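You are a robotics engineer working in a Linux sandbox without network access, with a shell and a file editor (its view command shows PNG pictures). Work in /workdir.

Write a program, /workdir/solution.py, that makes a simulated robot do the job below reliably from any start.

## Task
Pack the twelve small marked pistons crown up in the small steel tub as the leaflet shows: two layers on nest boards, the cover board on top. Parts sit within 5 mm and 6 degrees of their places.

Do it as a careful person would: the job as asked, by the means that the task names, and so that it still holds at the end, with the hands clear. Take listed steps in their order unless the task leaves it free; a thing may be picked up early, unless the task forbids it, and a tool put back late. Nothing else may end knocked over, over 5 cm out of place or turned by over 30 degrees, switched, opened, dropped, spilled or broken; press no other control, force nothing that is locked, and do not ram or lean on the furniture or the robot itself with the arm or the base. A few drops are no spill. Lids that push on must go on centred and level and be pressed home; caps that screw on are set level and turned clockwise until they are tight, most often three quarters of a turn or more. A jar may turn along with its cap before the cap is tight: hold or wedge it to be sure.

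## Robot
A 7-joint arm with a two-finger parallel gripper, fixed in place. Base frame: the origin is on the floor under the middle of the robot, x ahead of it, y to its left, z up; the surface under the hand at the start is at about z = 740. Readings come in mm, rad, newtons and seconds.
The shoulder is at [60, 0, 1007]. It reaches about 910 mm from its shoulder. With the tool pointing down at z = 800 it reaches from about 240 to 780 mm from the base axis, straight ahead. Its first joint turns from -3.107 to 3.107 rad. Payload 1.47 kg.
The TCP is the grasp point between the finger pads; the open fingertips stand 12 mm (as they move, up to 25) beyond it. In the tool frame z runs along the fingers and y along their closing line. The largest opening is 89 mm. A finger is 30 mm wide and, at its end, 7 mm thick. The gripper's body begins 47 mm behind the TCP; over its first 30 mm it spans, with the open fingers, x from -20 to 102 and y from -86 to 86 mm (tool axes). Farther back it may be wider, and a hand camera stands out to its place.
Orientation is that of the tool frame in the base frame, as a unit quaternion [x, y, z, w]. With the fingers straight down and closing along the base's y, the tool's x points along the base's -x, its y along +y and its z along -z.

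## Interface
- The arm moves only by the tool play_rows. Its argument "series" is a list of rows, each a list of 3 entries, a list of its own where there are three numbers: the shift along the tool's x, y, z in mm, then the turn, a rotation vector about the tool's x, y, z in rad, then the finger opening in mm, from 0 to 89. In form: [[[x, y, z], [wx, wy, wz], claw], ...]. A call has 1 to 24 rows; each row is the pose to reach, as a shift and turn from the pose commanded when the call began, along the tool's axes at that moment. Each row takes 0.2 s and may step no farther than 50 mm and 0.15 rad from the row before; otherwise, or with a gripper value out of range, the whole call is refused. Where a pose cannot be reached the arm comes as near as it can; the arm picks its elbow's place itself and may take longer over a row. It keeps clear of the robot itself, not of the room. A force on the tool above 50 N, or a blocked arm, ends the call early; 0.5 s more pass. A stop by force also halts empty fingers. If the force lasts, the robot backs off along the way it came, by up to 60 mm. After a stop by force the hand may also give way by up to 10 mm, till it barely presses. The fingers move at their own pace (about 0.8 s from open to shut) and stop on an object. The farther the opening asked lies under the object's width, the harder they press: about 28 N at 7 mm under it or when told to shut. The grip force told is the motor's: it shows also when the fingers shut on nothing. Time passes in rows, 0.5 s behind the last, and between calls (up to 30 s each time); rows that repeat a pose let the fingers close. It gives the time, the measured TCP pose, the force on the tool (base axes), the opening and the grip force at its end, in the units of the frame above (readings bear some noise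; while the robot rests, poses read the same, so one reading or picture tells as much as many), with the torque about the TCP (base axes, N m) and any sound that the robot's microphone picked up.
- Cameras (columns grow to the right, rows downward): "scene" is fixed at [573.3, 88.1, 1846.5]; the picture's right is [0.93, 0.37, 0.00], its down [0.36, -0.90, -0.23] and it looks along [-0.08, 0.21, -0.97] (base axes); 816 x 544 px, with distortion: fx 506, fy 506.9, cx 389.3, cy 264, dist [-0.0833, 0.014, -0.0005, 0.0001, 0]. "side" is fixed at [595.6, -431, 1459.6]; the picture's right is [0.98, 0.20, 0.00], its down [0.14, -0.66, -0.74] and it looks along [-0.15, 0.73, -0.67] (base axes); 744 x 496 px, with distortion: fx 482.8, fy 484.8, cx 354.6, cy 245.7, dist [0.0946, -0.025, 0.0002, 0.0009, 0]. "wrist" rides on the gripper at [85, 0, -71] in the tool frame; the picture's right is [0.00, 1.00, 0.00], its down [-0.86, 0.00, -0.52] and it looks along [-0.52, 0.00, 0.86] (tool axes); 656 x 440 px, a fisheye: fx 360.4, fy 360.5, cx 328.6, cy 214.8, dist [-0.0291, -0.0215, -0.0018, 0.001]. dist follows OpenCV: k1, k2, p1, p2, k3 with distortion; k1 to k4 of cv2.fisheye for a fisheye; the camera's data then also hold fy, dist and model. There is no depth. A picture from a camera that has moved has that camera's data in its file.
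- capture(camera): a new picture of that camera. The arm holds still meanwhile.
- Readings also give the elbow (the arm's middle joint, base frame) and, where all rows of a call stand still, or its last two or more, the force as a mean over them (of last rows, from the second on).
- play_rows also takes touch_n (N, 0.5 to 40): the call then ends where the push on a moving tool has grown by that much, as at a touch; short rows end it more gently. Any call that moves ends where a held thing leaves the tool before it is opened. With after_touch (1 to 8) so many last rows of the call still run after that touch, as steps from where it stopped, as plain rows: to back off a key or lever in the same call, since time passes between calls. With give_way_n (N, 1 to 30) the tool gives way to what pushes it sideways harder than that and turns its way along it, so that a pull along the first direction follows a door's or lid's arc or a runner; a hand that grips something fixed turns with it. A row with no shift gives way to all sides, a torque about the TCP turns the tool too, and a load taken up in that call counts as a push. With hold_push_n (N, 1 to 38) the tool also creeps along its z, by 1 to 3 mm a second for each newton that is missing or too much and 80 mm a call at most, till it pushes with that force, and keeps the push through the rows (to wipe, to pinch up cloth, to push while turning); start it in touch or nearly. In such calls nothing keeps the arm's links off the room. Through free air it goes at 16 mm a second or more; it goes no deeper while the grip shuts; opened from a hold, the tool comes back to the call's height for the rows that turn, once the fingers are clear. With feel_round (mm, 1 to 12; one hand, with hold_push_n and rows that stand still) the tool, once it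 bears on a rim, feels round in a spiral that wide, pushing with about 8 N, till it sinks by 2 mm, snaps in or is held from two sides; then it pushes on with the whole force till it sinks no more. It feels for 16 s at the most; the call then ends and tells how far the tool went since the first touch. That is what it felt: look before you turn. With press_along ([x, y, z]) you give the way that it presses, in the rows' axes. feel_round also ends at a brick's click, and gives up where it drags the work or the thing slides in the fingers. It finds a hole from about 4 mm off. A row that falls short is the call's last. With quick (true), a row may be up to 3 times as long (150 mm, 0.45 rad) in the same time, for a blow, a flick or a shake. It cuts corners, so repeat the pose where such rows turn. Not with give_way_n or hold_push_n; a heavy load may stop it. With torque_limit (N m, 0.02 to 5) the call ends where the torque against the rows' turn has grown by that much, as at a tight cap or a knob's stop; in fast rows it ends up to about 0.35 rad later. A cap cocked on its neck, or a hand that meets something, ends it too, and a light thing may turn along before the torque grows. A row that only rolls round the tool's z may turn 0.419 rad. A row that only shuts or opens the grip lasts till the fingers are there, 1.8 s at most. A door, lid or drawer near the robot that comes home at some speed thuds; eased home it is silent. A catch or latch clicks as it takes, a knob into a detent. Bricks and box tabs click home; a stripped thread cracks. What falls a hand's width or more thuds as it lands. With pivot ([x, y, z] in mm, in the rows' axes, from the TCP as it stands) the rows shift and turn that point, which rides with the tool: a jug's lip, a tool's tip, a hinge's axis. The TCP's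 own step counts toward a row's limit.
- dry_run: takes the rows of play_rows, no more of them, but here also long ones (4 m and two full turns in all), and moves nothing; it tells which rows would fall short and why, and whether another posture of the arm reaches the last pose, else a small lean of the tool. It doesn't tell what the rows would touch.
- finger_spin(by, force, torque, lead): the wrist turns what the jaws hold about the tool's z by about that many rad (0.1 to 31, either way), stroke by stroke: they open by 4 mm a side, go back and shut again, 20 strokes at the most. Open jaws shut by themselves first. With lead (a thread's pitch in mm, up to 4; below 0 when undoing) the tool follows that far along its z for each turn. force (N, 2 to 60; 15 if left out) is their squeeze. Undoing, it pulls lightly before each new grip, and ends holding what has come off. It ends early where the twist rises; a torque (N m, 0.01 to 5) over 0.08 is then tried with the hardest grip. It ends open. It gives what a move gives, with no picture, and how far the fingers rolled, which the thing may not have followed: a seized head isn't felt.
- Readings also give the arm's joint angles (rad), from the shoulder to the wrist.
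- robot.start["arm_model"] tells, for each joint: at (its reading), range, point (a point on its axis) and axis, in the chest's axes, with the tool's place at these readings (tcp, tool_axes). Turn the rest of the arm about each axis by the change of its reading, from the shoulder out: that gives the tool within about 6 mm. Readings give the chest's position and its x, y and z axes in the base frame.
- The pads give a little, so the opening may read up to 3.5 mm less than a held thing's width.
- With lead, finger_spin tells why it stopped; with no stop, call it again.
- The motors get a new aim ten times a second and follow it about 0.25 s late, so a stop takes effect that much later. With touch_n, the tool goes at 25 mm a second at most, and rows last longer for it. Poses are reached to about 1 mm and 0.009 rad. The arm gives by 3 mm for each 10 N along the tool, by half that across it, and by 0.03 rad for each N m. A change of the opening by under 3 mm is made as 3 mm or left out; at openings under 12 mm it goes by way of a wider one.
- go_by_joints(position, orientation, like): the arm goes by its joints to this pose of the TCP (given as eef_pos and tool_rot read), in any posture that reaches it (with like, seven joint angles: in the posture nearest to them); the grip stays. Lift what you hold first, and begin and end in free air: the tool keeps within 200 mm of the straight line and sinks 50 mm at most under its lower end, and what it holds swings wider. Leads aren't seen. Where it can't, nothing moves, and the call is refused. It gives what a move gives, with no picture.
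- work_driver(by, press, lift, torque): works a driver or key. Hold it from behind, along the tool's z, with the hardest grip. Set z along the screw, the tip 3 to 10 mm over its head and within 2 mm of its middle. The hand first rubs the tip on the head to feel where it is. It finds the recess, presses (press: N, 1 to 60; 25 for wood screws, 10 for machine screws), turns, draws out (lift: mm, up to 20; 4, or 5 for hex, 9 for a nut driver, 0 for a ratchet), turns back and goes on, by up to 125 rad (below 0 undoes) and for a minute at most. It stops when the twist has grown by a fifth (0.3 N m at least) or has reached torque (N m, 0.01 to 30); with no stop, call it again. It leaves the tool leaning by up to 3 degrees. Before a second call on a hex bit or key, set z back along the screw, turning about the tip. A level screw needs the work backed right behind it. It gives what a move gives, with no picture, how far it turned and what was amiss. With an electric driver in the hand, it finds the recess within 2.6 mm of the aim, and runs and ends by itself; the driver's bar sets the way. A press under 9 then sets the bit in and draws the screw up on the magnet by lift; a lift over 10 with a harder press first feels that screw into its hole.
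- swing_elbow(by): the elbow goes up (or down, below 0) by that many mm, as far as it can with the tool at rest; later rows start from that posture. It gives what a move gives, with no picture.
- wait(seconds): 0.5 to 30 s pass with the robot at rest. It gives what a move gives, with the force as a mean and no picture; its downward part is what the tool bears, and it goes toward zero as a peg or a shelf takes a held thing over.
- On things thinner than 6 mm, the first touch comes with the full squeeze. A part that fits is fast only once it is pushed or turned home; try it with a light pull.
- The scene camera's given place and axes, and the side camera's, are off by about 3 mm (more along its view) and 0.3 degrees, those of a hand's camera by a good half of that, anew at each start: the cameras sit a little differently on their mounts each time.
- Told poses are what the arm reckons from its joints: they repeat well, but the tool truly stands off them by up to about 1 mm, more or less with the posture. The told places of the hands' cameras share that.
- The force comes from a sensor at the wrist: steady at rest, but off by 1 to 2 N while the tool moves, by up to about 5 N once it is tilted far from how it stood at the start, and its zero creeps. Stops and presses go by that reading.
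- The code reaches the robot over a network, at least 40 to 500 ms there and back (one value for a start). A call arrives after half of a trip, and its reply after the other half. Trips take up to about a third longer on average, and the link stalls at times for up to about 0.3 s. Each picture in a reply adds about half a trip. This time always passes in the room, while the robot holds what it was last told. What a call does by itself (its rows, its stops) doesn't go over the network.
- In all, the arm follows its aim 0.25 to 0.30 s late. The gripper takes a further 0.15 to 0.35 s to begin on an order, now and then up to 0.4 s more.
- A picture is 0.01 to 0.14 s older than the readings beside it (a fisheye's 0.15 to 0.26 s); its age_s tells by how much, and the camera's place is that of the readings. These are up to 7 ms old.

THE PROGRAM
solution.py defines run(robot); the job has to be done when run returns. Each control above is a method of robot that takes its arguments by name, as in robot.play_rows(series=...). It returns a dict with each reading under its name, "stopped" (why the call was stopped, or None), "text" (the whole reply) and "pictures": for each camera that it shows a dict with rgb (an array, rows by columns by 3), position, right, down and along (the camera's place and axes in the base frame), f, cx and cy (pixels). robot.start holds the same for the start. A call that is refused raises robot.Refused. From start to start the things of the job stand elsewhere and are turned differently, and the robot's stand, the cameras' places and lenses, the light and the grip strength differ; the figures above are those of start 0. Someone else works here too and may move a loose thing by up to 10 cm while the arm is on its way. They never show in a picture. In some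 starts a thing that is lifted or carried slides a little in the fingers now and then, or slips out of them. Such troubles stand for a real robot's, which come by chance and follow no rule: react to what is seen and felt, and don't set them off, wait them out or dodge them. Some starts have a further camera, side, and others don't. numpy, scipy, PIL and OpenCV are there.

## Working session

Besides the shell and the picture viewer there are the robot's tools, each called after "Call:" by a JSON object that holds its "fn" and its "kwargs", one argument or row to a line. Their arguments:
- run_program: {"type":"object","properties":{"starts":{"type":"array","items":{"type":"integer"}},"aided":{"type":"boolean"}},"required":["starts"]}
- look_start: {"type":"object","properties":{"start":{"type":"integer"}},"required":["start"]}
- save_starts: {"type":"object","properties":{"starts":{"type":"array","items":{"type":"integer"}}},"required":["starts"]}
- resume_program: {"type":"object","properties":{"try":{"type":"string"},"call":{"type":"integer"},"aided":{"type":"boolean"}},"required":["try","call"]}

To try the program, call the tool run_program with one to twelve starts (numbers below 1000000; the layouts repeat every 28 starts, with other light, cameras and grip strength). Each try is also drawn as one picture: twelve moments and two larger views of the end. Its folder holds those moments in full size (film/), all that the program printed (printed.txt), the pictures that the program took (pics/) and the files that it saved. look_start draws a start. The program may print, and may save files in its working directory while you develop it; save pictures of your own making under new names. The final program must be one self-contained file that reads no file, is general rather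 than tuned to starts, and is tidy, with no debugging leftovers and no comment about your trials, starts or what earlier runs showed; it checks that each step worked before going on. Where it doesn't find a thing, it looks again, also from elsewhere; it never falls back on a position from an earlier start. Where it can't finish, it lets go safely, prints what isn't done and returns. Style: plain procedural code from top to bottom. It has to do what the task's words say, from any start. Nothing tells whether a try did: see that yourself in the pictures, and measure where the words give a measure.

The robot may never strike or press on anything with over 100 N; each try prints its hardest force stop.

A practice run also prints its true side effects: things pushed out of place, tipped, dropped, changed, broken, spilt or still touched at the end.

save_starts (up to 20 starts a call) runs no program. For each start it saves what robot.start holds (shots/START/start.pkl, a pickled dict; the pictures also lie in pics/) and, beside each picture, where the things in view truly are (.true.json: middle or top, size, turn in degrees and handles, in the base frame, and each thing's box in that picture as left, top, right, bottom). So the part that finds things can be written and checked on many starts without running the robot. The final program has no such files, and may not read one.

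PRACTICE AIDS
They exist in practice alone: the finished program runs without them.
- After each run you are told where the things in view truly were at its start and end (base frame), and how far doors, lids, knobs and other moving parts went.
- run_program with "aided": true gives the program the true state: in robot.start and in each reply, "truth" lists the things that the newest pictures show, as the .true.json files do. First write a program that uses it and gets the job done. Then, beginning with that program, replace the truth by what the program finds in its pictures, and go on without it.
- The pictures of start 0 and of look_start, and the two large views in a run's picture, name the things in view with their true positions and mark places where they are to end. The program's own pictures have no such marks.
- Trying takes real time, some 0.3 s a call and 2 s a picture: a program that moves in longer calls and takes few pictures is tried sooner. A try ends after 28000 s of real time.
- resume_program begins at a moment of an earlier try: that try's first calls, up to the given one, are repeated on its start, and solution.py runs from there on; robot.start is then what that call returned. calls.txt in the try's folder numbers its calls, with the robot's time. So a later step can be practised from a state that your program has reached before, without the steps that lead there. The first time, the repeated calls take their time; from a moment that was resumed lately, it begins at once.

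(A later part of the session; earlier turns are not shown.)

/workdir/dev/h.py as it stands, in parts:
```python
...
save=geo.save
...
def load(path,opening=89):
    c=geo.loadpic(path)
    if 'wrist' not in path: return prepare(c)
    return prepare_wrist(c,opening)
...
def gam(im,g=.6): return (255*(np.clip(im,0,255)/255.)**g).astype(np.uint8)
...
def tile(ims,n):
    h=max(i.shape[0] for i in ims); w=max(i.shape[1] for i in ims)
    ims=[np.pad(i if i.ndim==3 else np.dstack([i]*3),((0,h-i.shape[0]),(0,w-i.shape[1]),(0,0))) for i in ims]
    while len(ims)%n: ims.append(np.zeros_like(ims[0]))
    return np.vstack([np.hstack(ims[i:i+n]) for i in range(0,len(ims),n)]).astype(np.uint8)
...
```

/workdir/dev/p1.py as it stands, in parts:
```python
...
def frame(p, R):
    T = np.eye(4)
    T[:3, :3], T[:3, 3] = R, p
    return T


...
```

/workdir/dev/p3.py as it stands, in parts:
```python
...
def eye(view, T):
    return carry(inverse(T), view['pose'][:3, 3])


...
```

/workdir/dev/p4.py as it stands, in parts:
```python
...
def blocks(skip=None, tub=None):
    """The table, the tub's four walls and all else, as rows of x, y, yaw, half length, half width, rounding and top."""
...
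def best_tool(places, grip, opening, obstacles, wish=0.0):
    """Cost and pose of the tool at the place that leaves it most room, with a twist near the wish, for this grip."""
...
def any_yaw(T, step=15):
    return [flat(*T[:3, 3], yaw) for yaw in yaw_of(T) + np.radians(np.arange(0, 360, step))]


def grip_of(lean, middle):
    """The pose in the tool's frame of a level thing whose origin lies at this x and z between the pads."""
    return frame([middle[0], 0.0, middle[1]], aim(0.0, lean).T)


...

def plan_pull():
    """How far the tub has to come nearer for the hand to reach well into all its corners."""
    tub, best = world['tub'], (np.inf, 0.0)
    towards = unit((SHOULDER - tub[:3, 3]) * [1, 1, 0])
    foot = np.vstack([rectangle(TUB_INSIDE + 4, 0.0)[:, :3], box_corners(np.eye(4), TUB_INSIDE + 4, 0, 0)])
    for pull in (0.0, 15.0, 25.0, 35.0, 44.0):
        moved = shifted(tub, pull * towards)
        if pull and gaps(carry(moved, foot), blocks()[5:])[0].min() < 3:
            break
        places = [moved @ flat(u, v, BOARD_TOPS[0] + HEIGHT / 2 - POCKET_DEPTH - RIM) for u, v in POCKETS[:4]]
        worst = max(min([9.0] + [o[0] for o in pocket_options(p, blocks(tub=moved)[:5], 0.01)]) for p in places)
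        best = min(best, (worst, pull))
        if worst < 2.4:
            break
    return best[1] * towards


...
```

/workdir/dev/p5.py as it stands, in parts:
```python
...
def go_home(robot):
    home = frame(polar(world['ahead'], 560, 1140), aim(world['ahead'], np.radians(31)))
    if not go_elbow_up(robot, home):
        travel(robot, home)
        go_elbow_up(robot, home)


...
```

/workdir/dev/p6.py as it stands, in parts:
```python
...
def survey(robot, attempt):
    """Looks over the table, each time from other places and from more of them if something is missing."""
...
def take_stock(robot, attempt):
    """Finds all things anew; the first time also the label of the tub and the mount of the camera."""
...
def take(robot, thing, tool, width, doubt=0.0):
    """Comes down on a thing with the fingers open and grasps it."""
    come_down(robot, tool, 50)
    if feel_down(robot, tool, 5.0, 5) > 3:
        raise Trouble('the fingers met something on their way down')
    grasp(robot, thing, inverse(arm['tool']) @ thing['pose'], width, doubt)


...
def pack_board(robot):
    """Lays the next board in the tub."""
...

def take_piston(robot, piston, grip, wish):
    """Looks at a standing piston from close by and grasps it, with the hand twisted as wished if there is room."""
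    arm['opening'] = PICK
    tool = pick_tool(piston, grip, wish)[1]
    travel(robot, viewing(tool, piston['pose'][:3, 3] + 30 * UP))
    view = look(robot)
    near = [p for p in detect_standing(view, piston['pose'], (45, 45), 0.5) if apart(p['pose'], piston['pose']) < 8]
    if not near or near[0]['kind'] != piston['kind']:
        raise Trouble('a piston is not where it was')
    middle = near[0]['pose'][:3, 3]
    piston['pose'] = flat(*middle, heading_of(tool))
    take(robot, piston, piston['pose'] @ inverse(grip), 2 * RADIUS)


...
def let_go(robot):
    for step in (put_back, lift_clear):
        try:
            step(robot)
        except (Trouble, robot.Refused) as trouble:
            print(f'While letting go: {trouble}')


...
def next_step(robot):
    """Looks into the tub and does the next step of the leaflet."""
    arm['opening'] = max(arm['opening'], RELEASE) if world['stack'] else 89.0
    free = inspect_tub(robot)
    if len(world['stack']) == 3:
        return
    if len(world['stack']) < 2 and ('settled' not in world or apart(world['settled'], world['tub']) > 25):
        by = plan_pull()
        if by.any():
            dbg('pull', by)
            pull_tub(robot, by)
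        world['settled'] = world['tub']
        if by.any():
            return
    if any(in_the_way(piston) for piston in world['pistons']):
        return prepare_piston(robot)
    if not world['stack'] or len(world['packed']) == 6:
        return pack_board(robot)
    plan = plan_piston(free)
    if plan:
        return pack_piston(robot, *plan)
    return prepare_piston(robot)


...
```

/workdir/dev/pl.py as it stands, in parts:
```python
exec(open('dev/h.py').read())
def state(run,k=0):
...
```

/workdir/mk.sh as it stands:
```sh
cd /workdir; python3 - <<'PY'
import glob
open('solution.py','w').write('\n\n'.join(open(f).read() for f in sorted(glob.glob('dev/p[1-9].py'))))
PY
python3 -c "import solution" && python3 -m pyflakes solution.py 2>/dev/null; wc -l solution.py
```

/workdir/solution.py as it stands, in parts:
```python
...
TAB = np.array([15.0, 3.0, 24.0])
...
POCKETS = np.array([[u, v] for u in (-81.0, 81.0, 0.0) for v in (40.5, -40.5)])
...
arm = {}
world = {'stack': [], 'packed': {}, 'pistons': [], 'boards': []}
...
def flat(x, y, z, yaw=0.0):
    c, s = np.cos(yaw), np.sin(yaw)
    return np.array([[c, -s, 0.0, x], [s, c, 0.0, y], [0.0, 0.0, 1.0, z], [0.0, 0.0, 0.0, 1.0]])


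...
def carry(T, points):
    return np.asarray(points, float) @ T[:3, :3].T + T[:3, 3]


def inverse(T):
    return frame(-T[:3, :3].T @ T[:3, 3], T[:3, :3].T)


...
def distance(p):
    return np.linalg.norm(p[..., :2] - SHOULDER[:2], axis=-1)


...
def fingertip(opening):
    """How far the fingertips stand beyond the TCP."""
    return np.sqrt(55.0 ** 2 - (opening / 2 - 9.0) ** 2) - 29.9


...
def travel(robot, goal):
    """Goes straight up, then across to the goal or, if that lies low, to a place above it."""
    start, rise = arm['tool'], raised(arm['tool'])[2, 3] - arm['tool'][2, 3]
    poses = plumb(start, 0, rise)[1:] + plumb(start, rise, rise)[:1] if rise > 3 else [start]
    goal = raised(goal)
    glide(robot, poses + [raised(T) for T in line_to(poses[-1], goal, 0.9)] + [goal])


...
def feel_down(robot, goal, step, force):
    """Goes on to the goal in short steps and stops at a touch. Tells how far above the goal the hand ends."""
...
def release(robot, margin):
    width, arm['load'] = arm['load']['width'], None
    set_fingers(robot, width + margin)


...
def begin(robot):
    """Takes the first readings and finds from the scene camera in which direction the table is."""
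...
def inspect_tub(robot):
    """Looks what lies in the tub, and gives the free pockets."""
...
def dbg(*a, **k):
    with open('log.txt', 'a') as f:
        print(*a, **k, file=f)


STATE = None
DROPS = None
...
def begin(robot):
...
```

```bash
cd /workdir && python3 - <<'PY'
def sub(f, a, b, n=1):
    s=open(f).read()
    assert s.count(a)==n, (f,a,s.count(a))
    open(f,'w').write(s.replace(a,b))
sub('dev/p4.py','''def plan_pull():
''','''def plan_centring():
    """The tool's poses that take a full nest board by the ends of its tab and centre its pistons in the tub.

    None if they all sit near enough to their places, or if the hand has no room."""
    nest, tub, places = world['stack'][-1], world['tub'], POCKETS @ [1, 1j]
    middles = carry(inverse(tub), [world['packed'][k]['pose'][:3, 3] for k in range(len(POCKETS))]) @ [1, 1j, 0]
    layer = tub @ flat(middles.mean().real, middles.mean().imag, 0, np.angle(middles @ places.conj()))
    dbg(f'layer worst {np.abs(middles - places).max():.1f}', np.round(middles.mean(), 1), round(np.degrees(np.angle(middles @ places.conj())), 2))
    if np.abs(middles - places).max() < 2.8 or nest.get('centrings', 0) == 2:
        return None
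    for lean in np.radians([0, 5, 10]):
        grip = grip_of(lean, (0.0, fingertip(2 * TAB[0]))) @ flat(0, 0, -15.0, np.pi / 2)
        tool = best_tool(any_yaw(nest['pose'], 180), grip, 2 * TAB[0] + 10, blocks(nest))[1]
        if tool is not None:
            return tool, tub @ inverse(layer) @ tool
    return None


def plan_pull():
''')
sub('dev/p6.py','''def take_piston(robot, piston, grip, wish):
''','''def centre_layer(robot, tool, goal):
    """Slides the uppermost nest board with its pistons by its tab."""
    nest = world['stack'][-1]
    nest['centrings'] = nest.get('centrings', 0) + 1
    arm['opening'] = 2 * TAB[0] + 10
    travel(robot, tool)
    take(robot, nest, tool, 2 * TAB[0])
    dbg('  centring', np.round((arm['tool'] - tool)[:3, 3], 1), robot.wait(seconds=0.5)['force'], end=' ')
    for _ in range(2):
        feel_down(robot, goal, 1.0, 20)
        dbg(np.round((arm['tool'] - goal)[:3, 3], 1), robot.wait(seconds=0.5)['force'], end=' ')
    dbg()
    release(robot, 10)


def take_piston(robot, piston, grip, wish):
''')
sub('dev/p6.py','''    if not world['stack'] or len(world['packed']) == 6:
        return pack_board(robot)
''','''    if not world['stack']:
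        return pack_board(robot)
    if len(world['packed']) == 6:
        plan = plan_centring()
        return centre_layer(robot, *plan) if plan else pack_board(robot)
''')
PY
sh mk.sh
cat > dev/cen.py <<'EOF'
import sys,glob,pickle,numpy as np
sys.path.insert(0,'.')
import solution as S
S.dbg=lambda *a,**k:None
for run in sys.argv[1:]:
    fs=sorted(glob.glob(f'{run}/state_*.pkl'),key=lambda f:int(f.split('_')[-1][:-4]))
    last={};prev=None
    for f in fs:
        w,a=pickle.load(open(f,'rb'))
        if len(w['packed'])==6 and len(w['stack']) not in last: last[len(w['stack'])]=(w,prev)
        prev=f
    out=run[-11:]
    for k,(w,f) in sorted(last.items()):
        S.world.clear();S.world.update(w)
        nest=w['stack'][-1]; r=[]
        for lean in np.radians([0,5,10,16]):
            grip=S.grip_of(lean,(0.0,S.fingertip(30.)))@S.flat(0,0,-15.0,np.pi/2)
            c,t=S.best_tool(S.any_yaw(nest['pose'],180),grip,40.,S.blocks(nest))
            r.append(f'{c:.1f}')
        out+=f' | {f.split("_")[-1][:-4]} d{S.distance(nest["pose"][:3,3]):.0f} '+' '.join(r)
    print(out)
EOF
python3 dev/cen.py runs/021_* runs/019_* runs/018_*
```

```text
1778 solution.py
021_start65 | 171 d694 0.9 1.0 1.4 inf | 399 d695 1.2 1.3 1.8 inf
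021_start66 | 168 d673 1.1 1.3 2.0 inf | 398 d672 1.1 1.2 1.6 inf
021_start67 | 148 d692 1.1 1.4 2.1 inf | 374 d694 1.0 1.1 1.6 inf
021_start68 | 146 d625 1.1 1.2 1.7 inf | 408 d626 1.0 1.2 1.8 inf
021_start69 | 169 d685 1.2 1.2 1.7 inf | 414 d686 1.0 1.1 1.6 inf
021_start70 | 171 d694 1.1 1.5 2.4 inf | 398 d692 1.3 1.3 1.7 inf
021_start71 | 188 d678 1.0 1.3 1.7 inf | 449 d677 1.2 1.4 inf inf
021_start72 | 149 d705 0.9 1.1 1.5 inf | 376 d704 1.1 1.5 2.3 inf
021_start73 | 193 d611 1.2 1.2 1.8 inf | 453 d612 1.3 1.3 1.9 inf
021_start74 | 204 d665 0.9 1.1 1.5 inf | 495 d667 1.1 1.1 1.7 inf
021_start75 | 147 d601 1.1 1.1 1.5 inf | 382 d600 1.0 1.4 2.1 inf
021_start76 | 217 d568 1.1 1.3 2.0 inf | 512 d569 1.1 1.2 1.6 inf
019_start46 | 171 d668 1.0 1.5 2.4 inf | 450 d665 1.1 1.5 2.3 inf
019_start48 | 194 d575 1.1 1.4 2.2 inf | 503 d575 1.3 1.5 2.3 inf
019_start52 | 139 d684 1.0 1.3 2.0 inf | 362 d684 1.1 1.3 1.9 inf
019_start56 | 160 d666 1.0 1.4 2.2 inf | 390 d665 1.0 1.3 2.0 inf
019_start57 | 141 d661 1.0 1.2 1.7 inf | 367 d662 1.1 1.4 2.1 inf
019_start58 | 137 d633 1.2 1.5 2.2 inf | 459 d632 1.1 1.4 2.0 inf
019_start59 | 143 d620 1.0 1.4 2.1 inf | 390 d620 0.9 1.1 1.5 inf
019_start60
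019_start61 | 140 d661 0.9 1.3 1.9 inf | 366 d662 1.1 1.5 2.3 inf
019_start62 | 146 d695 1.1 1.5 2.2 inf | 382 d695 1.2 1.5 2.4 inf
019_start63 | 199 d606 1.1 1.3 2.0 inf | 423 d603 1.0 1.2 1.7 inf
019_start64 | 138 d689 1.1 1.5 2.1 inf | 363 d691 1.3 1.4 2.2 inf
018_start46 | 213 d667 1.1 1.5 2.4 inf
018_start47 | 137 d600 0.9 1.3 2.0 inf | 368 d599 1.0 1.0 1.3 2.2
018_start48
018_start49 | 138 d637 1.0 1.3 1.8 inf | 357 d639 1.0 1.3 1.9 inf
018_start50 | 182 d686 1.0 1.3 1.8 inf | 447 d688 1.0 1.3 2.0 inf
018_start51 | 152 d684 1.0 1.3 1.8 inf | 379 d685 1.0 1.1 1.6 inf
018_start52
018_start53 | 141 d693 1.0 1.1 1.6 inf | 377 d694 1.0 1.0 1.3 2.2
018_start54 | 215 d697 1.1 1.2 1.7 inf | 451 d691 1.2 1.6 inf inf
018_start55 | 133 d668 1.2 1.6 2.4 inf | 351 d668 1.2 1.6 2.4 inf
```

```bash
cd /workdir && cat > dev/res.py <<'EOF'
import sys,zlib,base64,subprocess
subprocess.run('sh mk.sh',shell=True)
s=open('solution.py').read()
if sys.argv[1]!='-':
    b=base64.b64encode(zlib.compress(open(f'runs/{sys.argv[1]}/state_{sys.argv[2]}.pkl','rb').read())).decode()
    s=s.replace('STATE = None',f'STATE = {b!r}')
if len(sys.argv)>3: s+='\n\n'+open(sys.argv[3]).read()
open('solution.py','w').write(s)
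EOF
cat > dev/q1.py <<'EOF'
def _run(robot):
    begin(robot)
    rng = np.random.default_rng(1)
    arm['opening'] = 57.0
    inspect_tub(robot)
    for k in range(5):
        for _ in range(3):
            plan = plan_centring()
            if not plan:
                break
            centre_layer(robot, *plan)
            arm['opening'] = 57.0
            inspect_tub(robot)
        if k == 4:
            break
        nest = world['stack'][-1]
        grip = grip_of(0, (0.0, fingertip(2 * TAB[0]))) @ flat(0, 0, -15.0, np.pi / 2)
        tool = best_tool(any_yaw(nest['pose'], 180), grip, 40.0, blocks(nest))[1]
        d = [(2.5, 2.5), (-2.5, 2.5), (-2.5, -2.5), (2.5, -2.5)][k]
        dbg('SPOIL', d)
        centre_layer(robot, tool, nest['pose'] @ flat(*d, 0, 0.005 * (-1) ** k) @ inverse(nest['pose']) @ tool)
        nest['centrings'] = 0
        arm['opening'] = 57.0
        inspect_tub(robot)
EOF
python3 dev/res.py 021_start75 147 dev/q1.py; sed -n 145,149p runs/021_start75/calls.txt | cut -c1-100
```

```text
1778 solution.py
145 338.2 s play_rows
146 355.5 s play_rows
147 357.6 s play_rows
148 360.4 s play_rows
149 361.4 s go_by_joints
```

Call:
{"fn": "resume_program", "kwargs": {
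  "try": "021_start75",
  "call": 147
}}

```text
start 75: the program ran to its end; ended at 591 s after 143 calls; force stops 0; side effects: none; picture: runs/022_start75/film.png
truly, at the start (base frame, mm): small steel tub middle [510.0, 392.0, 794.0], turned -49.0 degrees; nest board middle [302.0, 608.0, 758.0], turned -59.0 degrees; small marked piston middle [99.0, 580.0, 763.0], turned -42.0 degrees; small marked piston middle [154.0, 502.0, 763.0], turned 6.0 degrees; small marked piston middle [249.0, 422.0, 763.0], turned 60.0 degrees; small marked piston middle [47.0, 520.0, 763.0], turned 94.0 degrees; small marked piston middle [97.0, 418.0, 763.0], turned 135.0 degrees; small marked piston middle [175.0, 360.0, 763.0], turned -162.0 degrees; nest board middle [821.0, 291.0, 758.0], turned -136.0 degrees; small marked piston middle [470.0, 117.0, 763.0], turned 46.0 degrees; small marked piston middle [582.0, 72.0, 763.0], turned 78.0 degrees; small marked piston middle [663.0, 1.0, 763.0], turned 154.0 degrees; small marked piston middle [432.0, 56.0, 763.0], turned 131.0 degrees; small marked piston middle [527.0, 11.0, 763.0], turned -134.0 degrees; small marked piston middle [567.0, -58.0, 763.0], turned 60.0 degrees; cover board middle [332.0, 247.0, 754.0], turned -43.0 degrees
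truly, at the end (base frame, mm): small steel tub middle [510.0, 392.0, 794.0], turned -49.0 degrees; nest board middle [510.0, 392.0, 762.0], turned -49.0 degrees; small marked piston middle [426.0, 427.0, 770.0], turned -76.0 degrees; small marked piston middle [533.0, 302.0, 770.0], turned -43.0 degrees; small marked piston middle [542.0, 418.0, 770.0], turned 41.0 degrees; small marked piston middle [47.0, 520.0, 763.0], turned 94.0 degrees; small marked piston middle [97.0, 418.0, 763.0], turned 135.0 degrees; small marked piston middle [175.0, 360.0, 763.0], turned -162.0 degrees; nest board middle [821.0, 291.0, 758.0], turned -136.0 degrees; small marked piston middle [478.0, 365.0, 770.0], turned 61.0 degrees; small marked piston middle [582.0, 72.0, 763.0], turned 78.0 degrees; small marked piston middle [489.0, 480.0, 770.0], turned -165.0 degrees; small marked piston middle [432.0, 56.0, 763.0], turned 131.0 degrees; small marked piston middle [527.0, 11.0, 763.0], turned -134.0 degrees; small marked piston middle [594.0, 357.0, 770.0], turned 100.0 degrees; cover board middle [332.0, 247.0, 754.0], turned -43.0 degrees
```

```bash
cd /workdir && d=$(ls -d runs/022*); echo $d; grep -v '^    \[' $d/log.txt
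```

```text
runs/022_start75
layer worst 4.4 (2.4+2.1j) -0.23
  centring [ 0.3 -0.4  0.1] [0.2, -2.4, 0.5] [ 2.6 -0.5  0.3] [3.8, -1.3, -0.2] [-0.7  0.5  0.3] [3.0, -1.4, -0.1] 
layer worst 3.5 (-1.8-0.5j) -0.0
  centring [ 0.8  0.9 -0.1] [-0.5, 1.0, 0.2] [-0.6  1.8 -0.1] [0.1, 3.0, 0.1] [-0.8  0.5 -0.1] [-1.4, 4.1, 0.1] 
layer worst 2.3 (-0.4-1.4j) 0.01
SPOIL (2.5, 2.5)
  centring [0.3 0.8 0.4] [-1.9, 1.8, 0.8] [-2.7  1.   0.5] [-5.1, 1.3, 1.5] [-1.5  0.8  0.6] [-6.8, 1.2, 3.1] 
layer worst 2.6 (1.5-0.2j) 0.22
SPOIL (-2.5, 2.5)
  centring [-0.   0.   0.1] [0.3, 0.1, 0.3] [ 0.1 -2.7  0.3] [-1.2, -4.1, 1.6] [ 0.6 -0.9  0.2] [-1.9, -6.9, 2.2] 
layer worst 2.9 (0.2+2.2j) -0.22
  centring [ 0.3  0.2 -0. ] [-0.7, 0.5, 0.0] [1.2 0.8 0.3] [1.8, 2.5, 0.1] [-0.4 -1.1 -0. ] [1.9, 1.7, 0.1] 
layer worst 2.6 (0.5-1.4j) -0.35
SPOIL (-2.5, -2.5)
  centring [0.  0.5 0.2] [0.8, -0.9, -0.1] [ 2.3 -0.1  0.3] [4.1, 1.8, 0.3] [ 2.1 -0.2  0.2] [6.8, 1.8, 0.3] 
layer worst 3.8 (-0.4-3j) -0.25
  centring [ 0.1 -0.1 -0.5] [0.1, -0.5, -0.1] [-1.  -0.6 -0.3] [-2.0, -1.9, 0.0] [-0.5 -0.2 -0.3] [-2.8, -3.0, 0.1] 
layer worst 1.6 (-0.3+0j) -0.11
SPOIL (2.5, -2.5)
  centring [ 0.  -0.1  0.7] [0.0, -0.6, 0.2] [-0.3  2.3  0.4] [0.8, 3.1, 0.1] [-0.6  1.7  0.4] [0.0, 3.8, 0.0] 
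layer worst 3.5 (0.9-2.3j) -0.46
  centring [0.5 0.6 0.3] [-1.2, 1.7, 0.3] [-0.2 -1.6  0.3] [-2.3, -1.1, 1.5] [-0.1 -1.6  0.1] [-3.0, -3.4, 3.5] 
layer worst 3.0 (1.4-1.4j) -0.43
  centring [0.2 0.8 0.5] [1.2, -0.8, 0.4] [-0.2 -1.   0.5] [0.5, -2.1, 0.2] [ 0.1 -0.6  0.3] [0.0, -4.5, 2.4] 
layer worst 1.8 (0.6-0.6j) -0.18
```

```bash
cd /workdir && python3 - <<'PY'
def sub(f, a, b, n=1):
    s=open(f).read()
    assert s.count(a)==n, (f,a,s.count(a))
    open(f,'w').write(s.replace(a,b))
sub('dev/p4.py','''    """The tool's poses that take a full nest board by the ends of its tab and centre its pistons in the tub.

    None if they all sit near enough to their places, or if the hand has no room."""
''','''    """Where the pistons of a full layer sit off their places: the tool's pose at the tab, and the move that helps."""
''')
sub('dev/p4.py',"return tool, tub @ inverse(layer) @ tool","return tool, tub @ inverse(layer)")
sub('dev/p4.py',"nest.get('centrings', 0) == 2","nest.get('centrings', 0) == 3")
sub('dev/p6.py',"def centre_layer(robot, tool, goal):","def centre_layer(robot, tool, move):")
sub('dev/p6.py',"""    for _ in range(2):
        feel_down(robot, goal, 1.0, 20)
""","""    goal = move @ arm['tool']
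    for _ in range(2):
        feel_down(robot, goal, 1.0, 20)
""")
sub('dev/q1.py'," @ inverse(nest['pose']) @ tool)"," @ inverse(nest['pose']))")
sub('dev/q1.py',"[(2.5, 2.5), (-2.5, 2.5), (-2.5, -2.5), (2.5, -2.5)]","[(3.5, 3.5), (-3.5, 3.5), (-3.5, -3.5), (3.5, -3.5)]")
PY
python3 dev/res.py 021_start75 147 dev/q1.py
```

```text
1777 solution.py
```

Call:
{"fn": "resume_program", "kwargs": {
  "try": "021_start75",
  "call": 147
}}

```text
start 75: the program ran to its end; ended at 591 s after 143 calls; force stops 0; side effects: none; picture: runs/023_start75/film.png
truly, at the start (base frame, mm): small steel tub middle [510.0, 392.0, 794.0], turned -49.0 degrees; nest board middle [302.0, 608.0, 758.0], turned -59.0 degrees; small marked piston middle [99.0, 580.0, 763.0], turned -42.0 degrees; small marked piston middle [154.0, 502.0, 763.0], turned 6.0 degrees; small marked piston middle [249.0, 422.0, 763.0], turned 60.0 degrees; small marked piston middle [47.0, 520.0, 763.0], turned 94.0 degrees; small marked piston middle [97.0, 418.0, 763.0], turned 135.0 degrees; small marked piston middle [175.0, 360.0, 763.0], turned -162.0 degrees; nest board middle [821.0, 291.0, 758.0], turned -136.0 degrees; small marked piston middle [470.0, 117.0, 763.0], turned 46.0 degrees; small marked piston middle [582.0, 72.0, 763.0], turned 78.0 degrees; small marked piston middle [663.0, 1.0, 763.0], turned 154.0 degrees; small marked piston middle [432.0, 56.0, 763.0], turned 131.0 degrees; small marked piston middle [527.0, 11.0, 763.0], turned -134.0 degrees; small marked piston middle [567.0, -58.0, 763.0], turned 60.0 degrees; cover board middle [332.0, 247.0, 754.0], turned -43.0 degrees
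truly, at the end (base frame, mm): small steel tub middle [510.0, 392.0, 794.0], turned -49.0 degrees; nest board middle [510.0, 393.0, 762.0], turned -49.0 degrees; small marked piston middle [426.0, 428.0, 770.0], turned -76.0 degrees; small marked piston middle [532.0, 303.0, 770.0], turned -43.0 degrees; small marked piston middle [541.0, 419.0, 770.0], turned 41.0 degrees; small marked piston middle [47.0, 520.0, 763.0], turned 94.0 degrees; small marked piston middle [97.0, 418.0, 763.0], turned 135.0 degrees; small marked piston middle [175.0, 360.0, 763.0], turned -162.0 degrees; nest board middle [821.0, 291.0, 758.0], turned -136.0 degrees; small marked piston middle [478.0, 366.0, 770.0], turned 61.0 degrees; small marked piston middle [582.0, 72.0, 763.0], turned 78.0 degrees; small marked piston middle [489.0, 481.0, 770.0], turned -165.0 degrees; small marked piston middle [432.0, 56.0, 763.0], turned 131.0 degrees; small marked piston middle [527.0, 11.0, 763.0], turned -134.0 degrees; small marked piston middle [594.0, 358.0, 770.0], turned 100.0 degrees; cover board middle [332.0, 247.0, 754.0], turned -43.0 degrees
```

```bash
cd /workdir && d=$(ls -d runs/023*); echo $d; grep -v '^    \[' $d/log.txt; python3 dev/res.py 021_start68 408 dev/q1.py
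```

```text
runs/023_start75
layer worst 4.5 (2.4+2.2j) -0.29
  centring [ 0.2 -0.8  0.9] [0.4, -0.9, 0.5] [ 2.8 -0.4  0.1] [4.1, -0.3, 0.4] [ 0.8 -0.2  0.3] [4.3, -1.1, 0.1] 
layer worst 1.8 (0.5+0.1j) 0.06
SPOIL (3.5, 3.5)
  centring [-0.6 -0.   0.2] [-1.3, 1.4, 0.4] [-2.7  0.7  0.1] [-6.1, -0.7, 1.4] [-2.2  0.7  0.1] [-9.5, -1.2, 2.4] 
layer worst 4.4 (2.5+2j) -0.2
  centring [ 0.1  0.2 -0.3] [0.0, -0.3, 0.0] [ 2.1 -0.9  0.1] [3.6, 0.2, -0.1] [ 1.2 -0.8  0.1] [4.2, -1.7, 0.1] 
layer worst 2.2 (1.1+0.3j) -0.14
SPOIL (-3.5, 3.5)
  centring [ 0.3  0.3 -0.3] [-1.3, 1.3, -0.3] [ 0.5 -3.1 -0.3] [-1.5, -4.4, 1.4] [ 0.6 -2.8 -0.2] [-2.6, -8.9, 1.3] 
layer worst 3.1 (0.2+2.1j) -0.28
  centring [ 0.5  0.7 -0.1] [0.6, -0.6, 0.4] [ 0.6  0.3 -0.2] [2.4, 1.3, 0.1] [ 0.3  0.2 -0.2] [2.4, 0.8, -0.1] 
layer worst 1.4 (-0.1+0.3j) -0.13
SPOIL (-3.5, -3.5)
  centring [ 1.1 -0.5 -0.1] [1.0, -1.9, 0.2] [ 1.7 -0.4  0.1] [4.1, -0.3, -0.2] [ 1.2 -0.6  0.1] [5.6, -1.1, -0.2] 
layer worst 4.5 (-2.3-2.6j) -0.31
  centring [-0.1 -0.1 -0.1] [1.6, -1.6, 0.8] [-3.1  0.3  0. ] [-3.4, -3.1, 2.1] [-1.8  1.1 -0.1] [-5.1, -1.7, 2.7] 
layer worst 3.2 (-1.9-0.4j) -0.02
  centring [-0.2  0.3  0.1] [-0.1, -0.1, 0.1] [-1.4  1.2  0. ] [-2.3, 1.4, 0.2] [-1.  1.  0.] [-3.7, 1.8, 0.2] 
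layer worst 2.4 (-1-0j) -0.05
SPOIL (3.5, -3.5)
  centring [-0.  -0.1 -0.3] [0.5, -0.7, 0.3] [-0.7  2.8 -0. ] [0.6, 3.2, 0.0] [-0.6  2.1 -0.1] [2.1, 7.6, -0.1] 
layer worst 3.8 (0.5-2.9j) -0.29
  centring [-0.1 -0.4  0.7] [0.5, -0.7, 1.5] [-1.7 -1.9  0. ] [-2.4, -4.6, 2.7] [-0.7 -0.3  0.1] [-3.7, -5.3, 3.9] 
layer worst 1.5 (-0.3-0.4j) -0.1
1777 solution.py
```

Call:
{"fn": "resume_program", "kwargs": {
  "try": "021_start68",
  "call": 408
}}

```text
start 68: the program ran to its end; ended at 1309 s after 119 calls; force stops 0; side effects: none; picture: runs/024_start68/film.png
truly, at the start (base frame, mm): 
truly, at the end (base frame, mm): small steel tub middle [632.0, -250.0, 794.0], turned -92.0 degrees; nest board middle [632.0, -252.0, 762.0], turned 88.0 degrees; small marked piston middle [673.0, -255.0, 770.0], turned -61.0 degrees; small marked piston middle [590.0, -252.0, 770.0], turned -31.0 degrees; small marked piston middle [677.0, -172.0, 819.0], turned -24.0 degrees; small marked piston middle [590.0, -333.0, 819.0], turned -116.0 degrees; small marked piston middle [595.0, -167.0, 819.0], turned -24.0 degrees; small marked piston middle [673.0, -335.0, 819.0], turned 172.0 degrees; nest board middle [634.0, -251.0, 811.0], turned 89.0 degrees; small marked piston middle [669.0, -336.0, 770.0], turned 34.0 degrees; small marked piston middle [592.0, -249.0, 819.0], turned -111.0 degrees; small marked piston middle [675.0, -171.0, 770.0], turned 141.0 degrees; small marked piston middle [588.0, -332.0, 770.0], turned 21.0 degrees; small marked piston middle [675.0, -253.0, 819.0], turned -142.0 degrees; small marked piston middle [594.0, -168.0, 770.0], turned -22.0 degrees; cover board middle [420.0, -262.0, 754.0], turned -90.0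 degrees
```

```bash
cd /workdir && d=$(ls -d runs/024*); echo $d; grep -v '^    \[' $d/log.txt
```

```text
runs/024_start68
layer worst 4.7 (-1.8+0.3j) -0.98
  centring [0.8 0.4 1.4] [0.2, 0.6, 0.2] [-0.   0.6 -0.2] [0.1, 1.8, 0.0] [ 0.1 -0.2 -0.2] [-1.5, 0.7, -0.1] 
layer worst 2.1 (0.9+0.4j) 0.04
SPOIL (3.5, 3.5)
  centring [0.1 0.2 0.2] [0.6, 1.3, 0.3] [-2.2  2.4 -0.2] [-7.6, 6.8, 5.2] [-2.   2.2 -0.3] [-13.2, 10.4, 6.2] 
layer worst 4.0 (2.2+1.5j) -0.47
  centring [0.2 0.8 0.5] [-0.4, 1.5, 0.6] [ 0.4 -2.2 -0.1] [1.6, -2.6, -0.2] [-0.7 -0.3 -0.1] [-0.8, -3.3, -0.1] 
layer worst 2.5 (-0.4-0.5j) -0.04
SPOIL (-3.5, 3.5)
  centring [ 0.4  0.3 -0.1] [0.2, 0.6, 0.6] [-1.6 -2.8  0.2] [-3.0, -2.7, 0.9] [-1.5 -2.5  0.2] [-4.4, -4.5, 1.1] 
layer worst 4.0 (-1.5+1.5j) -0.5
  centring [ 0.2  0.5 -0.1] [2.0, 0.5, -0.1] [0.8 0.8 0.1] [1.5, 1.5, 0.2] [-0.7 -0.1  0.2] [1.1, 0.5, 0.1] 
layer worst 1.9 (0.8-0.9j) 0.02
SPOIL (-3.5, -3.5)
  centring [0.5 0.3 0.1] [0.2, 0.7, 0.7] [ 0.7 -2.6  0.1] [3.1, -3.0, 0.3] [ 0.5 -2.1  0.1] [6.7, -5.9, 0.1] 
layer worst 4.6 (-0.6-3.4j) -0.47
  centring [-0.1  0.1 -0.2] [0.4, 1.2, 0.4] [-1.6 -0.9  0. ] [-2.6, -0.7, 0.9] [ 0.2 -0.4 -0.1] [-3.3, -1.4, 0.8] 
layer worst 2.3 (1+0.4j) 0.12
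SPOIL (3.5, -3.5)
  centring [0.3 0.8 0.4] [0.4, -0.2, 1.1] [ 2.2  3.3 -0. ] [3.3, 2.8, 0.4] [ 0.6  2.7 -0.3] [3.3, 5.9, 0.3] 
layer worst 3.6 (1.7-2.5j) -0.27
  centring [ 0.4  0.4 -0.3] [0.0, 1.8, 0.8] [-2.2 -1.9  0. ] [-3.2, 1.3, 1.8] [ 0.1 -1.2  0. ] [-2.4, -1.6, 1.0] 
layer worst 2.2 (1.1+0.5j) 0.05
```

```bash
cd /workdir && ls runs | tail -3 && grep -n "def centre_layer" -A16 dev/p6.py && cat > dev/q2.py <<'EOF'
def DROPS(t, who, k):
    if who[:3] != ['pack_board', 'travel', 'glide'] or t.drops:
        return 0
    start = arm['tool']
    ways = [np.linalg.norm((start @ frame(r[0], np.eye(3)) - start)[:2, 3]) for r in k['series']]
    wish = t.rng.uniform(40, 250)
    dbg('wish', wish)
    return min(int(np.argmin(np.abs(np.array(ways) - wish))) + 1, 22)


def _run(robot):
    begin(robot)
    take_stock(robot, 0)
    for _ in range(5):
        try:
            next_step(robot)
        except Trouble as trouble:
            dbg('Trouble', trouble)
            let_go(robot)
            if robot.drops:
                break
            take_stock(robot, 1)
    import pickle
    pickle.dump((world, arm), open(f'state_{robot.n}.pkl', 'wb'))
    go_home(robot)
    survey(robot, 1)
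    dbg([(b['kind'], np.round(b['pose'][:3, 3])) for b in world['boards']])
EOF
python3 dev/res.py - - dev/q2.py
```

```text
022_start75
023_start75
024_start68
304:def centre_layer(robot, tool, move):
305-    """Slides the uppermost nest board with its pistons by its tab."""
306-    nest = world['stack'][-1]
307-    nest['centrings'] = nest.get('centrings', 0) + 1
308-    arm['opening'] = 2 * TAB[0] + 10
309-    travel(robot, tool)
310-    take(robot, nest, tool, 2 * TAB[0])
311-    dbg('  centring', np.round((arm['tool'] - tool)[:3, 3], 1), robot.wait(seconds=0.5)['force'], end=' ')
312-    goal = move @ arm['tool']
313-    for _ in range(2):
314-        feel_down(robot, goal, 1.0, 20)
315-        dbg(np.round((arm['tool'] - goal)[:3, 3], 1), robot.wait(seconds=0.5)['force'], end=' ')
316-    dbg()
317-    release(robot, 10)
318-
319-
320-def take_piston(robot, piston, grip, wish):
1777 solution.py
```

Call:
{"fn": "run_program", "kwargs": {
  "starts": [1,2,4,7,8,10,12,14]
}}

```text
start 1: the program ran to its end; ended at 110 s after 43 calls; force stops 0; side effects: none; picture: runs/025_start1/film.png
truly, at the start (base frame, mm): small steel tub middle [589.0, 397.0, 794.0], turned -43.0 degrees; nest board middle [409.0, 626.0, 758.0], turned -140.0 degrees; small marked piston middle [169.0, 555.0, 763.0], turned -49.0 degrees; small marked piston middle [226.0, 497.0, 763.0], turned 6.0 degrees; small marked piston middle [310.0, 444.0, 763.0], turned 31.0 degrees; small marked piston middle [101.0, 500.0, 763.0], turned 103.0 degrees; small marked piston middle [175.0, 423.0, 763.0], turned 137.0 degrees; small marked piston middle [227.0, 348.0, 763.0], turned -167.0 degrees; nest board middle [799.0, 217.0, 758.0], turned 27.0 degrees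; small marked piston middle [584.0, 155.0, 763.0], turned 43.0 degrees; small marked piston middle [671.0, 47.0, 763.0], turned 101.0 degrees; small marked piston middle [742.0, 1.0, 763.0], turned 146.0 degrees; small marked piston middle [512.0, 77.0, 763.0], turned 76.0 degrees; small marked piston middle [580.0, 18.0, 763.0], turned -136.0 degrees; small marked piston middle [637.0, -80.0, 763.0], turned 71.0 degrees; cover board middle [429.0, 247.0, 754.0], turned -45.0 degrees
truly, at the end (base frame, mm): small steel tub middle [589.0, 397.0, 794.0], turned -43.0 degrees; nest board middle [442.0, 575.0, 820.0], turned -167.0 degrees; small marked piston middle [169.0, 555.0, 763.0], turned -49.0 degrees; small marked piston middle [226.0, 497.0, 763.0], turned 6.0 degrees; small marked piston middle [310.0, 444.0, 763.0], turned 31.0 degrees; small marked piston middle [101.0, 500.0, 763.0], turned 103.0 degrees; small marked piston middle [175.0, 423.0, 763.0], turned 137.0 degrees; small marked piston middle [227.0, 348.0, 763.0], turned -167.0 degrees; nest board middle [799.0, 217.0, 758.0], turned 27.0 degrees; small marked piston middle [584.0, 155.0, 763.0], turned 43.0 degrees; small marked piston middle [671.0, 47.0, 763.0], turned 101.0 degrees; small marked piston middle [742.0, 1.0, 763.0], turned 146.0 degrees; small marked piston middle [512.0, 77.0, 763.0], turned 76.0 degrees; small marked piston middle [580.0, 18.0, 763.0], turned -136.0 degrees; small marked piston middle [637.0, -80.0, 763.0], turned 71.0 degrees; cover board middle [429.0, 247.0, 754.0], turned -45.0 degrees

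start 2: the program ran to its end; ended at 120 s after 54 calls; force stops 0; side effects: none; picture: runs/025_start2/film.png
truly, at the start (base frame, mm): 
truly, at the end (base frame, mm):

start 4: the program ran to its end; ended at 91 s after 39 calls; force stops 0; side effects: none; picture: runs/025_start4/film.png
truly, at the start (base frame, mm): 
truly, at the end (base frame, mm):

start 7: the program ran to its end; ended at 110 s after 43 calls; force stops 0; side effects: none; picture: runs/025_start7/film.png
truly, at the start (base frame, mm): small steel tub middle [549.0, 395.0, 794.0], turned -60.0 degrees; nest board middle [315.0, 590.0, 758.0], turned -48.0 degrees; small marked piston middle [134.0, 519.0, 763.0], turned -56.0 degrees; small marked piston middle [191.0, 462.0, 763.0], turned 19.0 degrees; small marked piston middle [269.0, 400.0, 763.0], turned 42.0 degrees; small marked piston middle [70.0, 453.0, 763.0], turned 100.0 degrees; small marked piston middle [117.0, 386.0, 763.0], turned 140.0 degrees; small marked piston middle [195.0, 336.0, 763.0], turned -167.0 degrees; nest board middle [752.0, 162.0, 758.0], turned -56.0 degrees; small marked piston middle [535.0, 118.0, 763.0], turned 37.0 degrees; small marked piston middle [604.0, 48.0, 763.0], turned 82.0 degrees; small marked piston middle [660.0, -8.0, 763.0], turned 129.0 degrees; small marked piston middle [456.0, 45.0, 763.0], turned 176.0 degrees; small marked piston middle [522.0, -16.0, 763.0], turned -111.0 degrees; small marked piston middle [605.0, -78.0, 763.0], turned 71.0 degrees; cover board middle [359.0, 229.0, 754.0], turned 137.0 degrees
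truly, at the end (base frame, mm): small steel tub middle [549.0, 395.0, 794.0], turned -60.0 degrees; nest board middle [356.0, 553.0, 815.0], turned -51.0 degrees; small marked piston middle [134.0, 519.0, 763.0], turned -56.0 degrees; small marked piston middle [191.0, 462.0, 763.0], turned 19.0 degrees; small marked piston middle [269.0, 400.0, 763.0], turned 42.0 degrees; small marked piston middle [70.0, 453.0, 763.0], turned 100.0 degrees; small marked piston middle [117.0, 386.0, 763.0], turned 140.0 degrees; small marked piston middle [195.0, 336.0, 763.0], turned -167.0 degrees; nest board middle [752.0, 162.0, 758.0], turned -56.0 degrees; small marked piston middle [535.0, 118.0, 763.0], turned 37.0 degrees; small marked piston middle [604.0, 48.0, 763.0], turned 82.0 degrees; small marked piston middle [660.0, -8.0, 763.0], turned 129.0 degrees; small marked piston middle [456.0, 45.0, 763.0], turned 176.0 degrees; small marked piston middle [522.0, -16.0, 763.0], turned -111.0 degrees; small marked piston middle [605.0, -78.0, 763.0], turned 71.0 degrees; cover board middle [359.0, 229.0, 754.0], turned 137.0 degrees

start 8: the program ran to its end; ended at 101 s after 41 calls; force stops 0; side effects: none; picture: runs/025_start8/film.png
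truly, at the start (base frame, mm): small steel tub middle [642.0, 372.0, 794.0], turned 56.0 degrees; nest board middle [451.0, 548.0, 758.0], turned -146.0 degrees; small marked piston middle [257.0, 463.0, 763.0], turned -145.0 degrees; small marked piston middle [322.0, 403.0, 763.0], turned 2.0 degrees; small marked piston middle [411.0, 312.0, 763.0], turned 45.0 degrees; small marked piston middle [203.0, 398.0, 763.0], turned 95.0 degrees; small marked piston middle [268.0, 311.0, 763.0], turned 148.0 degrees; small marked piston middle [346.0, 248.0, 763.0], turned 180.0 degrees; nest board middle [881.0, 193.0, 758.0], turned -58.0 degrees; small marked piston middle [725.0, 131.0, 763.0], turned 41.0 degrees; small marked piston middle [780.0, 54.0, 763.0], turned 85.0 degrees; small marked piston middle [858.0, -16.0, 763.0], turned 100.0 degrees; small marked piston middle [613.0, -8.0, 763.0], turned 133.0 degrees; small marked piston middle [773.0, -69.0, 763.0], turned -158.0 degrees; small marked piston middle [715.0, -124.0, 763.0], turned -133.0 degrees; cover board middle [509.0, 124.0, 754.0], turned -45.0 degrees
truly, at the end (base frame, mm): small steel tub middle [642.0, 372.0, 794.0], turned 56.0 degrees; nest board middle [512.0, 492.0, 758.0], turned -124.0 degrees; small marked piston middle [257.0, 463.0, 763.0], turned -145.0 degrees; small marked piston middle [322.0, 403.0, 763.0], turned 2.0 degrees; small marked piston middle [411.0, 312.0, 763.0], turned 45.0 degrees; small marked piston middle [203.0, 398.0, 763.0], turned 95.0 degrees; small marked piston middle [268.0, 311.0, 763.0], turned 148.0 degrees; small marked piston middle [346.0, 248.0, 763.0], turned 180.0 degrees; nest board middle [881.0, 193.0, 758.0], turned -58.0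 degrees; small marked piston middle [725.0, 131.0, 763.0], turned 41.0 degrees; small marked piston middle [780.0, 54.0, 763.0], turned 85.0 degrees; small marked piston middle [858.0, -16.0, 763.0], turned 100.0 degrees; small marked piston middle [613.0, -8.0, 763.0], turned 133.0 degrees; small marked piston middle [773.0, -69.0, 763.0], turned -158.0 degrees; small marked piston middle [715.0, -124.0, 763.0], turned -133.0 degrees; cover board middle [509.0, 124.0, 754.0], turned -45.0 degrees

start 10: the program ran to its end; ended at 113 s after 53 calls; force stops 0; side effects: none; picture: runs/025_start10/film.png
truly, at the start (base frame, mm): 
truly, at the end (base frame, mm):

start 12: the program ran to its end; ended at 123 s after 53 calls; force stops 0; side effects: none; picture: runs/025_start12/film.png
truly, at the start (base frame, mm): 
truly, at the end (base frame, mm):

start 14: the program ran to its end; ended at 132 s after 59 calls; force stops 0; side effects: none; picture: runs/025_start14/film.png
truly, at the start (base frame, mm): small steel tub middle [637.0, 407.0, 794.0], turned -46.0 degrees; nest board middle [443.0, 658.0, 758.0], turned -11.0 degrees; small marked piston middle [257.0, 562.0, 763.0], turned -42.0 degrees; small marked piston middle [318.0, 502.0, 763.0], turned -34.0 degrees; small marked piston middle [389.0, 433.0, 763.0], turned 78.0 degrees; small marked piston middle [194.0, 488.0, 763.0], turned 93.0 degrees; small marked piston middle [221.0, 402.0, 763.0], turned 139.0 degrees; small marked piston middle [308.0, 367.0, 763.0], turned -160.0 degrees; nest board middle [847.0, 264.0, 758.0], turned 43.0 degrees; small marked piston middle [686.0, 180.0, 763.0], turned 37.0 degrees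; small marked piston middle [738.0, 80.0, 763.0], turned 102.0 degrees; small marked piston middle [854.0, 64.0, 763.0], turned 124.0 degrees; small marked piston middle [610.0, 96.0, 763.0], turned 57.0 degrees; small marked piston middle [650.0, -8.0, 763.0], turned -133.0 degrees; small marked piston middle [779.0, -5.0, 763.0], turned 109.0 degrees; cover board middle [460.0, 248.0, 754.0], turned -46.0 degrees
truly, at the end (base frame, mm): small steel tub middle [628.0, 400.0, 794.0], turned -46.0 degrees; nest board middle [443.0, 658.0, 758.0], turned -11.0 degrees; small marked piston middle [257.0, 562.0, 763.0], turned -42.0 degrees; small marked piston middle [318.0, 502.0, 763.0], turned -34.0 degrees; small marked piston middle [389.0, 433.0, 763.0], turned 78.0 degrees; small marked piston middle [194.0, 488.0, 763.0], turned 93.0 degrees; small marked piston middle [221.0, 402.0, 763.0], turned 139.0 degrees; small marked piston middle [308.0, 367.0, 763.0], turned -160.0 degrees; nest board middle [672.0, 371.0, 866.0], turned -30.0 degrees; small marked piston middle [686.0, 180.0, 763.0], turned 37.0 degrees; small marked piston middle [738.0, 80.0, 763.0], turned 102.0 degrees; small marked piston middle [854.0, 64.0, 763.0], turned 124.0 degrees; small marked piston middle [610.0, 96.0, 763.0], turned 57.0 degrees; small marked piston middle [650.0, -8.0, 763.0], turned -133.0 degrees; small marked piston middle [779.0, -5.0, 763.0], turned 109.0 degrees; cover board middle [460.0, 248.0, 754.0], turned -46.0 degrees
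```

```bash
cd /workdir && for s in 1 2 4 7 8 10 12 14; do echo "== $s $(ls runs/025_start$s | grep state_ | tr '\n' ' ')"; grep -A9 wish runs/025_start$s/log.txt | grep -v '^$' | grep -v Trouble| cut -c1-200; done; python3 - <<'EOF'
exec(open('dev/h.py').read())
ims=[]
for s in (1,2,4,7,8,10,12,14):
    im=cv2.imread(f'runs/025_start{s}/film.png')[...,::-1]
    fs=sorted(glob.glob(f'runs/025_start{s}/film/*.png'))
    im=cv2.imread(fs[-1])[...,::-1]
    im=cv2.resize(gam(im,.8),(460,307),interpolation=cv2.INTER_AREA).copy()
    cv2.putText(im,str(s),(5,20),0,.7,(255,255,0),2); ims.append(im)
save('v/a.png',tile(ims,3))
EOF
```

```text
== 1 state_19.pkl state_30.pkl 
wish 124.78944038196002
DROP ['pack_board', 'travel', 'glide'] 13 [492.6, 520.4, 947.7]
tub 0.74 0.69 3 loose boards and uuduuuuddduu in 5 views
[('cover', array([429., 246., 744.])), ('nest', array([801., 218., 752.])), ('nest', array([457., 590., 752.]))]
== 2 state_17.pkl state_28.pkl 
wish 227.18846327265277
DROP ['pack_board', 'travel', 'glide'] 13 [542.9, 429.8, 940.2]
tub 0.56 0.60 tub 0.60 0.58 2 loose boards and uuduuudduduu in 10 views
[('nest', array([764., 148., 752.])), ('cover', array([436., 148., 744.]))]
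== 4 state_17.pkl state_28.pkl 
wish 86.10099813809217
DROP ['pack_board', 'travel', 'glide'] 10 [419.6, 590.7, 940.3]
tub 0.72 0.89 3 loose boards and ududuuuduuud in 5 views
[('nest', array([816., 345., 752.])), ('nest', array([416., 613., 752.])), ('cover', array([408., 241., 744.]))]
== 7 state_19.pkl state_30.pkl 
wish 76.18500026699488
DROP ['pack_board', 'travel', 'glide'] 9 [373.9, 539.7, 938.8]
tub 0.74 0.67 3 loose boards and uudduuuuudud in 5 views
[('nest', array([754., 159., 752.])), ('cover', array([362., 231., 744.])), ('nest', array([378., 559., 752.]))]
== 8 state_17.pkl state_28.pkl 
wish 145.52244429127313
DROP ['pack_board', 'travel', 'glide'] 11 [560.3, 446.8, 938.8]
tub 0.74 0.94 3 loose boards and ududduuuuuud in 5 views
[('nest', array([511., 493., 752.])), ('cover', array([511., 121., 744.])), ('nest', array([883., 193., 752.]))]
== 10 state_17.pkl state_29.pkl 
wish 166.63096280960258
DROP ['pack_board', 'travel', 'glide'] 14 [463.9, 579.9, 942.2]
tub 0.58 0.54 tub 0.55 0.57 2 loose boards and uudduuuududu in 10 views
[('nest', array([837., 271., 752.])), ('cover', array([401., 323., 744.]))]
== 12 state_19.pkl state_30.pkl 
wish 96.14999365781611
DROP ['pack_board', 'travel', 'glide'] 15 [688.3, -44.1, 937.9]
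tub 0.83 0.89 fallen? [ 865. -437.  766.] [ 865. -425.  770.] [-0.46  0.86  0.21] 0.64
fallen? [ 853. -393.  766.] [ 857. -362.  774.] [-0.11  0.83  0.55] 0.42
fallen? [ 869. -341.  766.] [ 853. -320.  791.] [-0.27 -0.53  0.8 ] 0.57
fallen? [1061. -613.  766.] [1047. -573.  795.] [ 0.54 -0.01  0.84] 0.29
tub 0.83 0.84 fallen? [ 869. -441.  766.] [ 862. -424.  774.] [-0.29 -0.6   0.75] 0.59
fallen? [ 857. -397.  766.] [ 860. -418.  774.] [-0.23 -0.53  0.81] 0.4
== 14 state_17.pkl state_24.pkl state_35.pkl 
wish 215.00367903948936
DROP ['pack_board', 'travel', 'glide'] 20 [659.4, 379.0, 943.7]
tub 0.48 0.51 tub 0.43 0.45 3 loose boards and duuuuududduu in 10 views
[('nest', array([441., 659., 752.])), ('cover', array([457., 247., 744.])), ('nest', array([709., 399., 752.]))]
```

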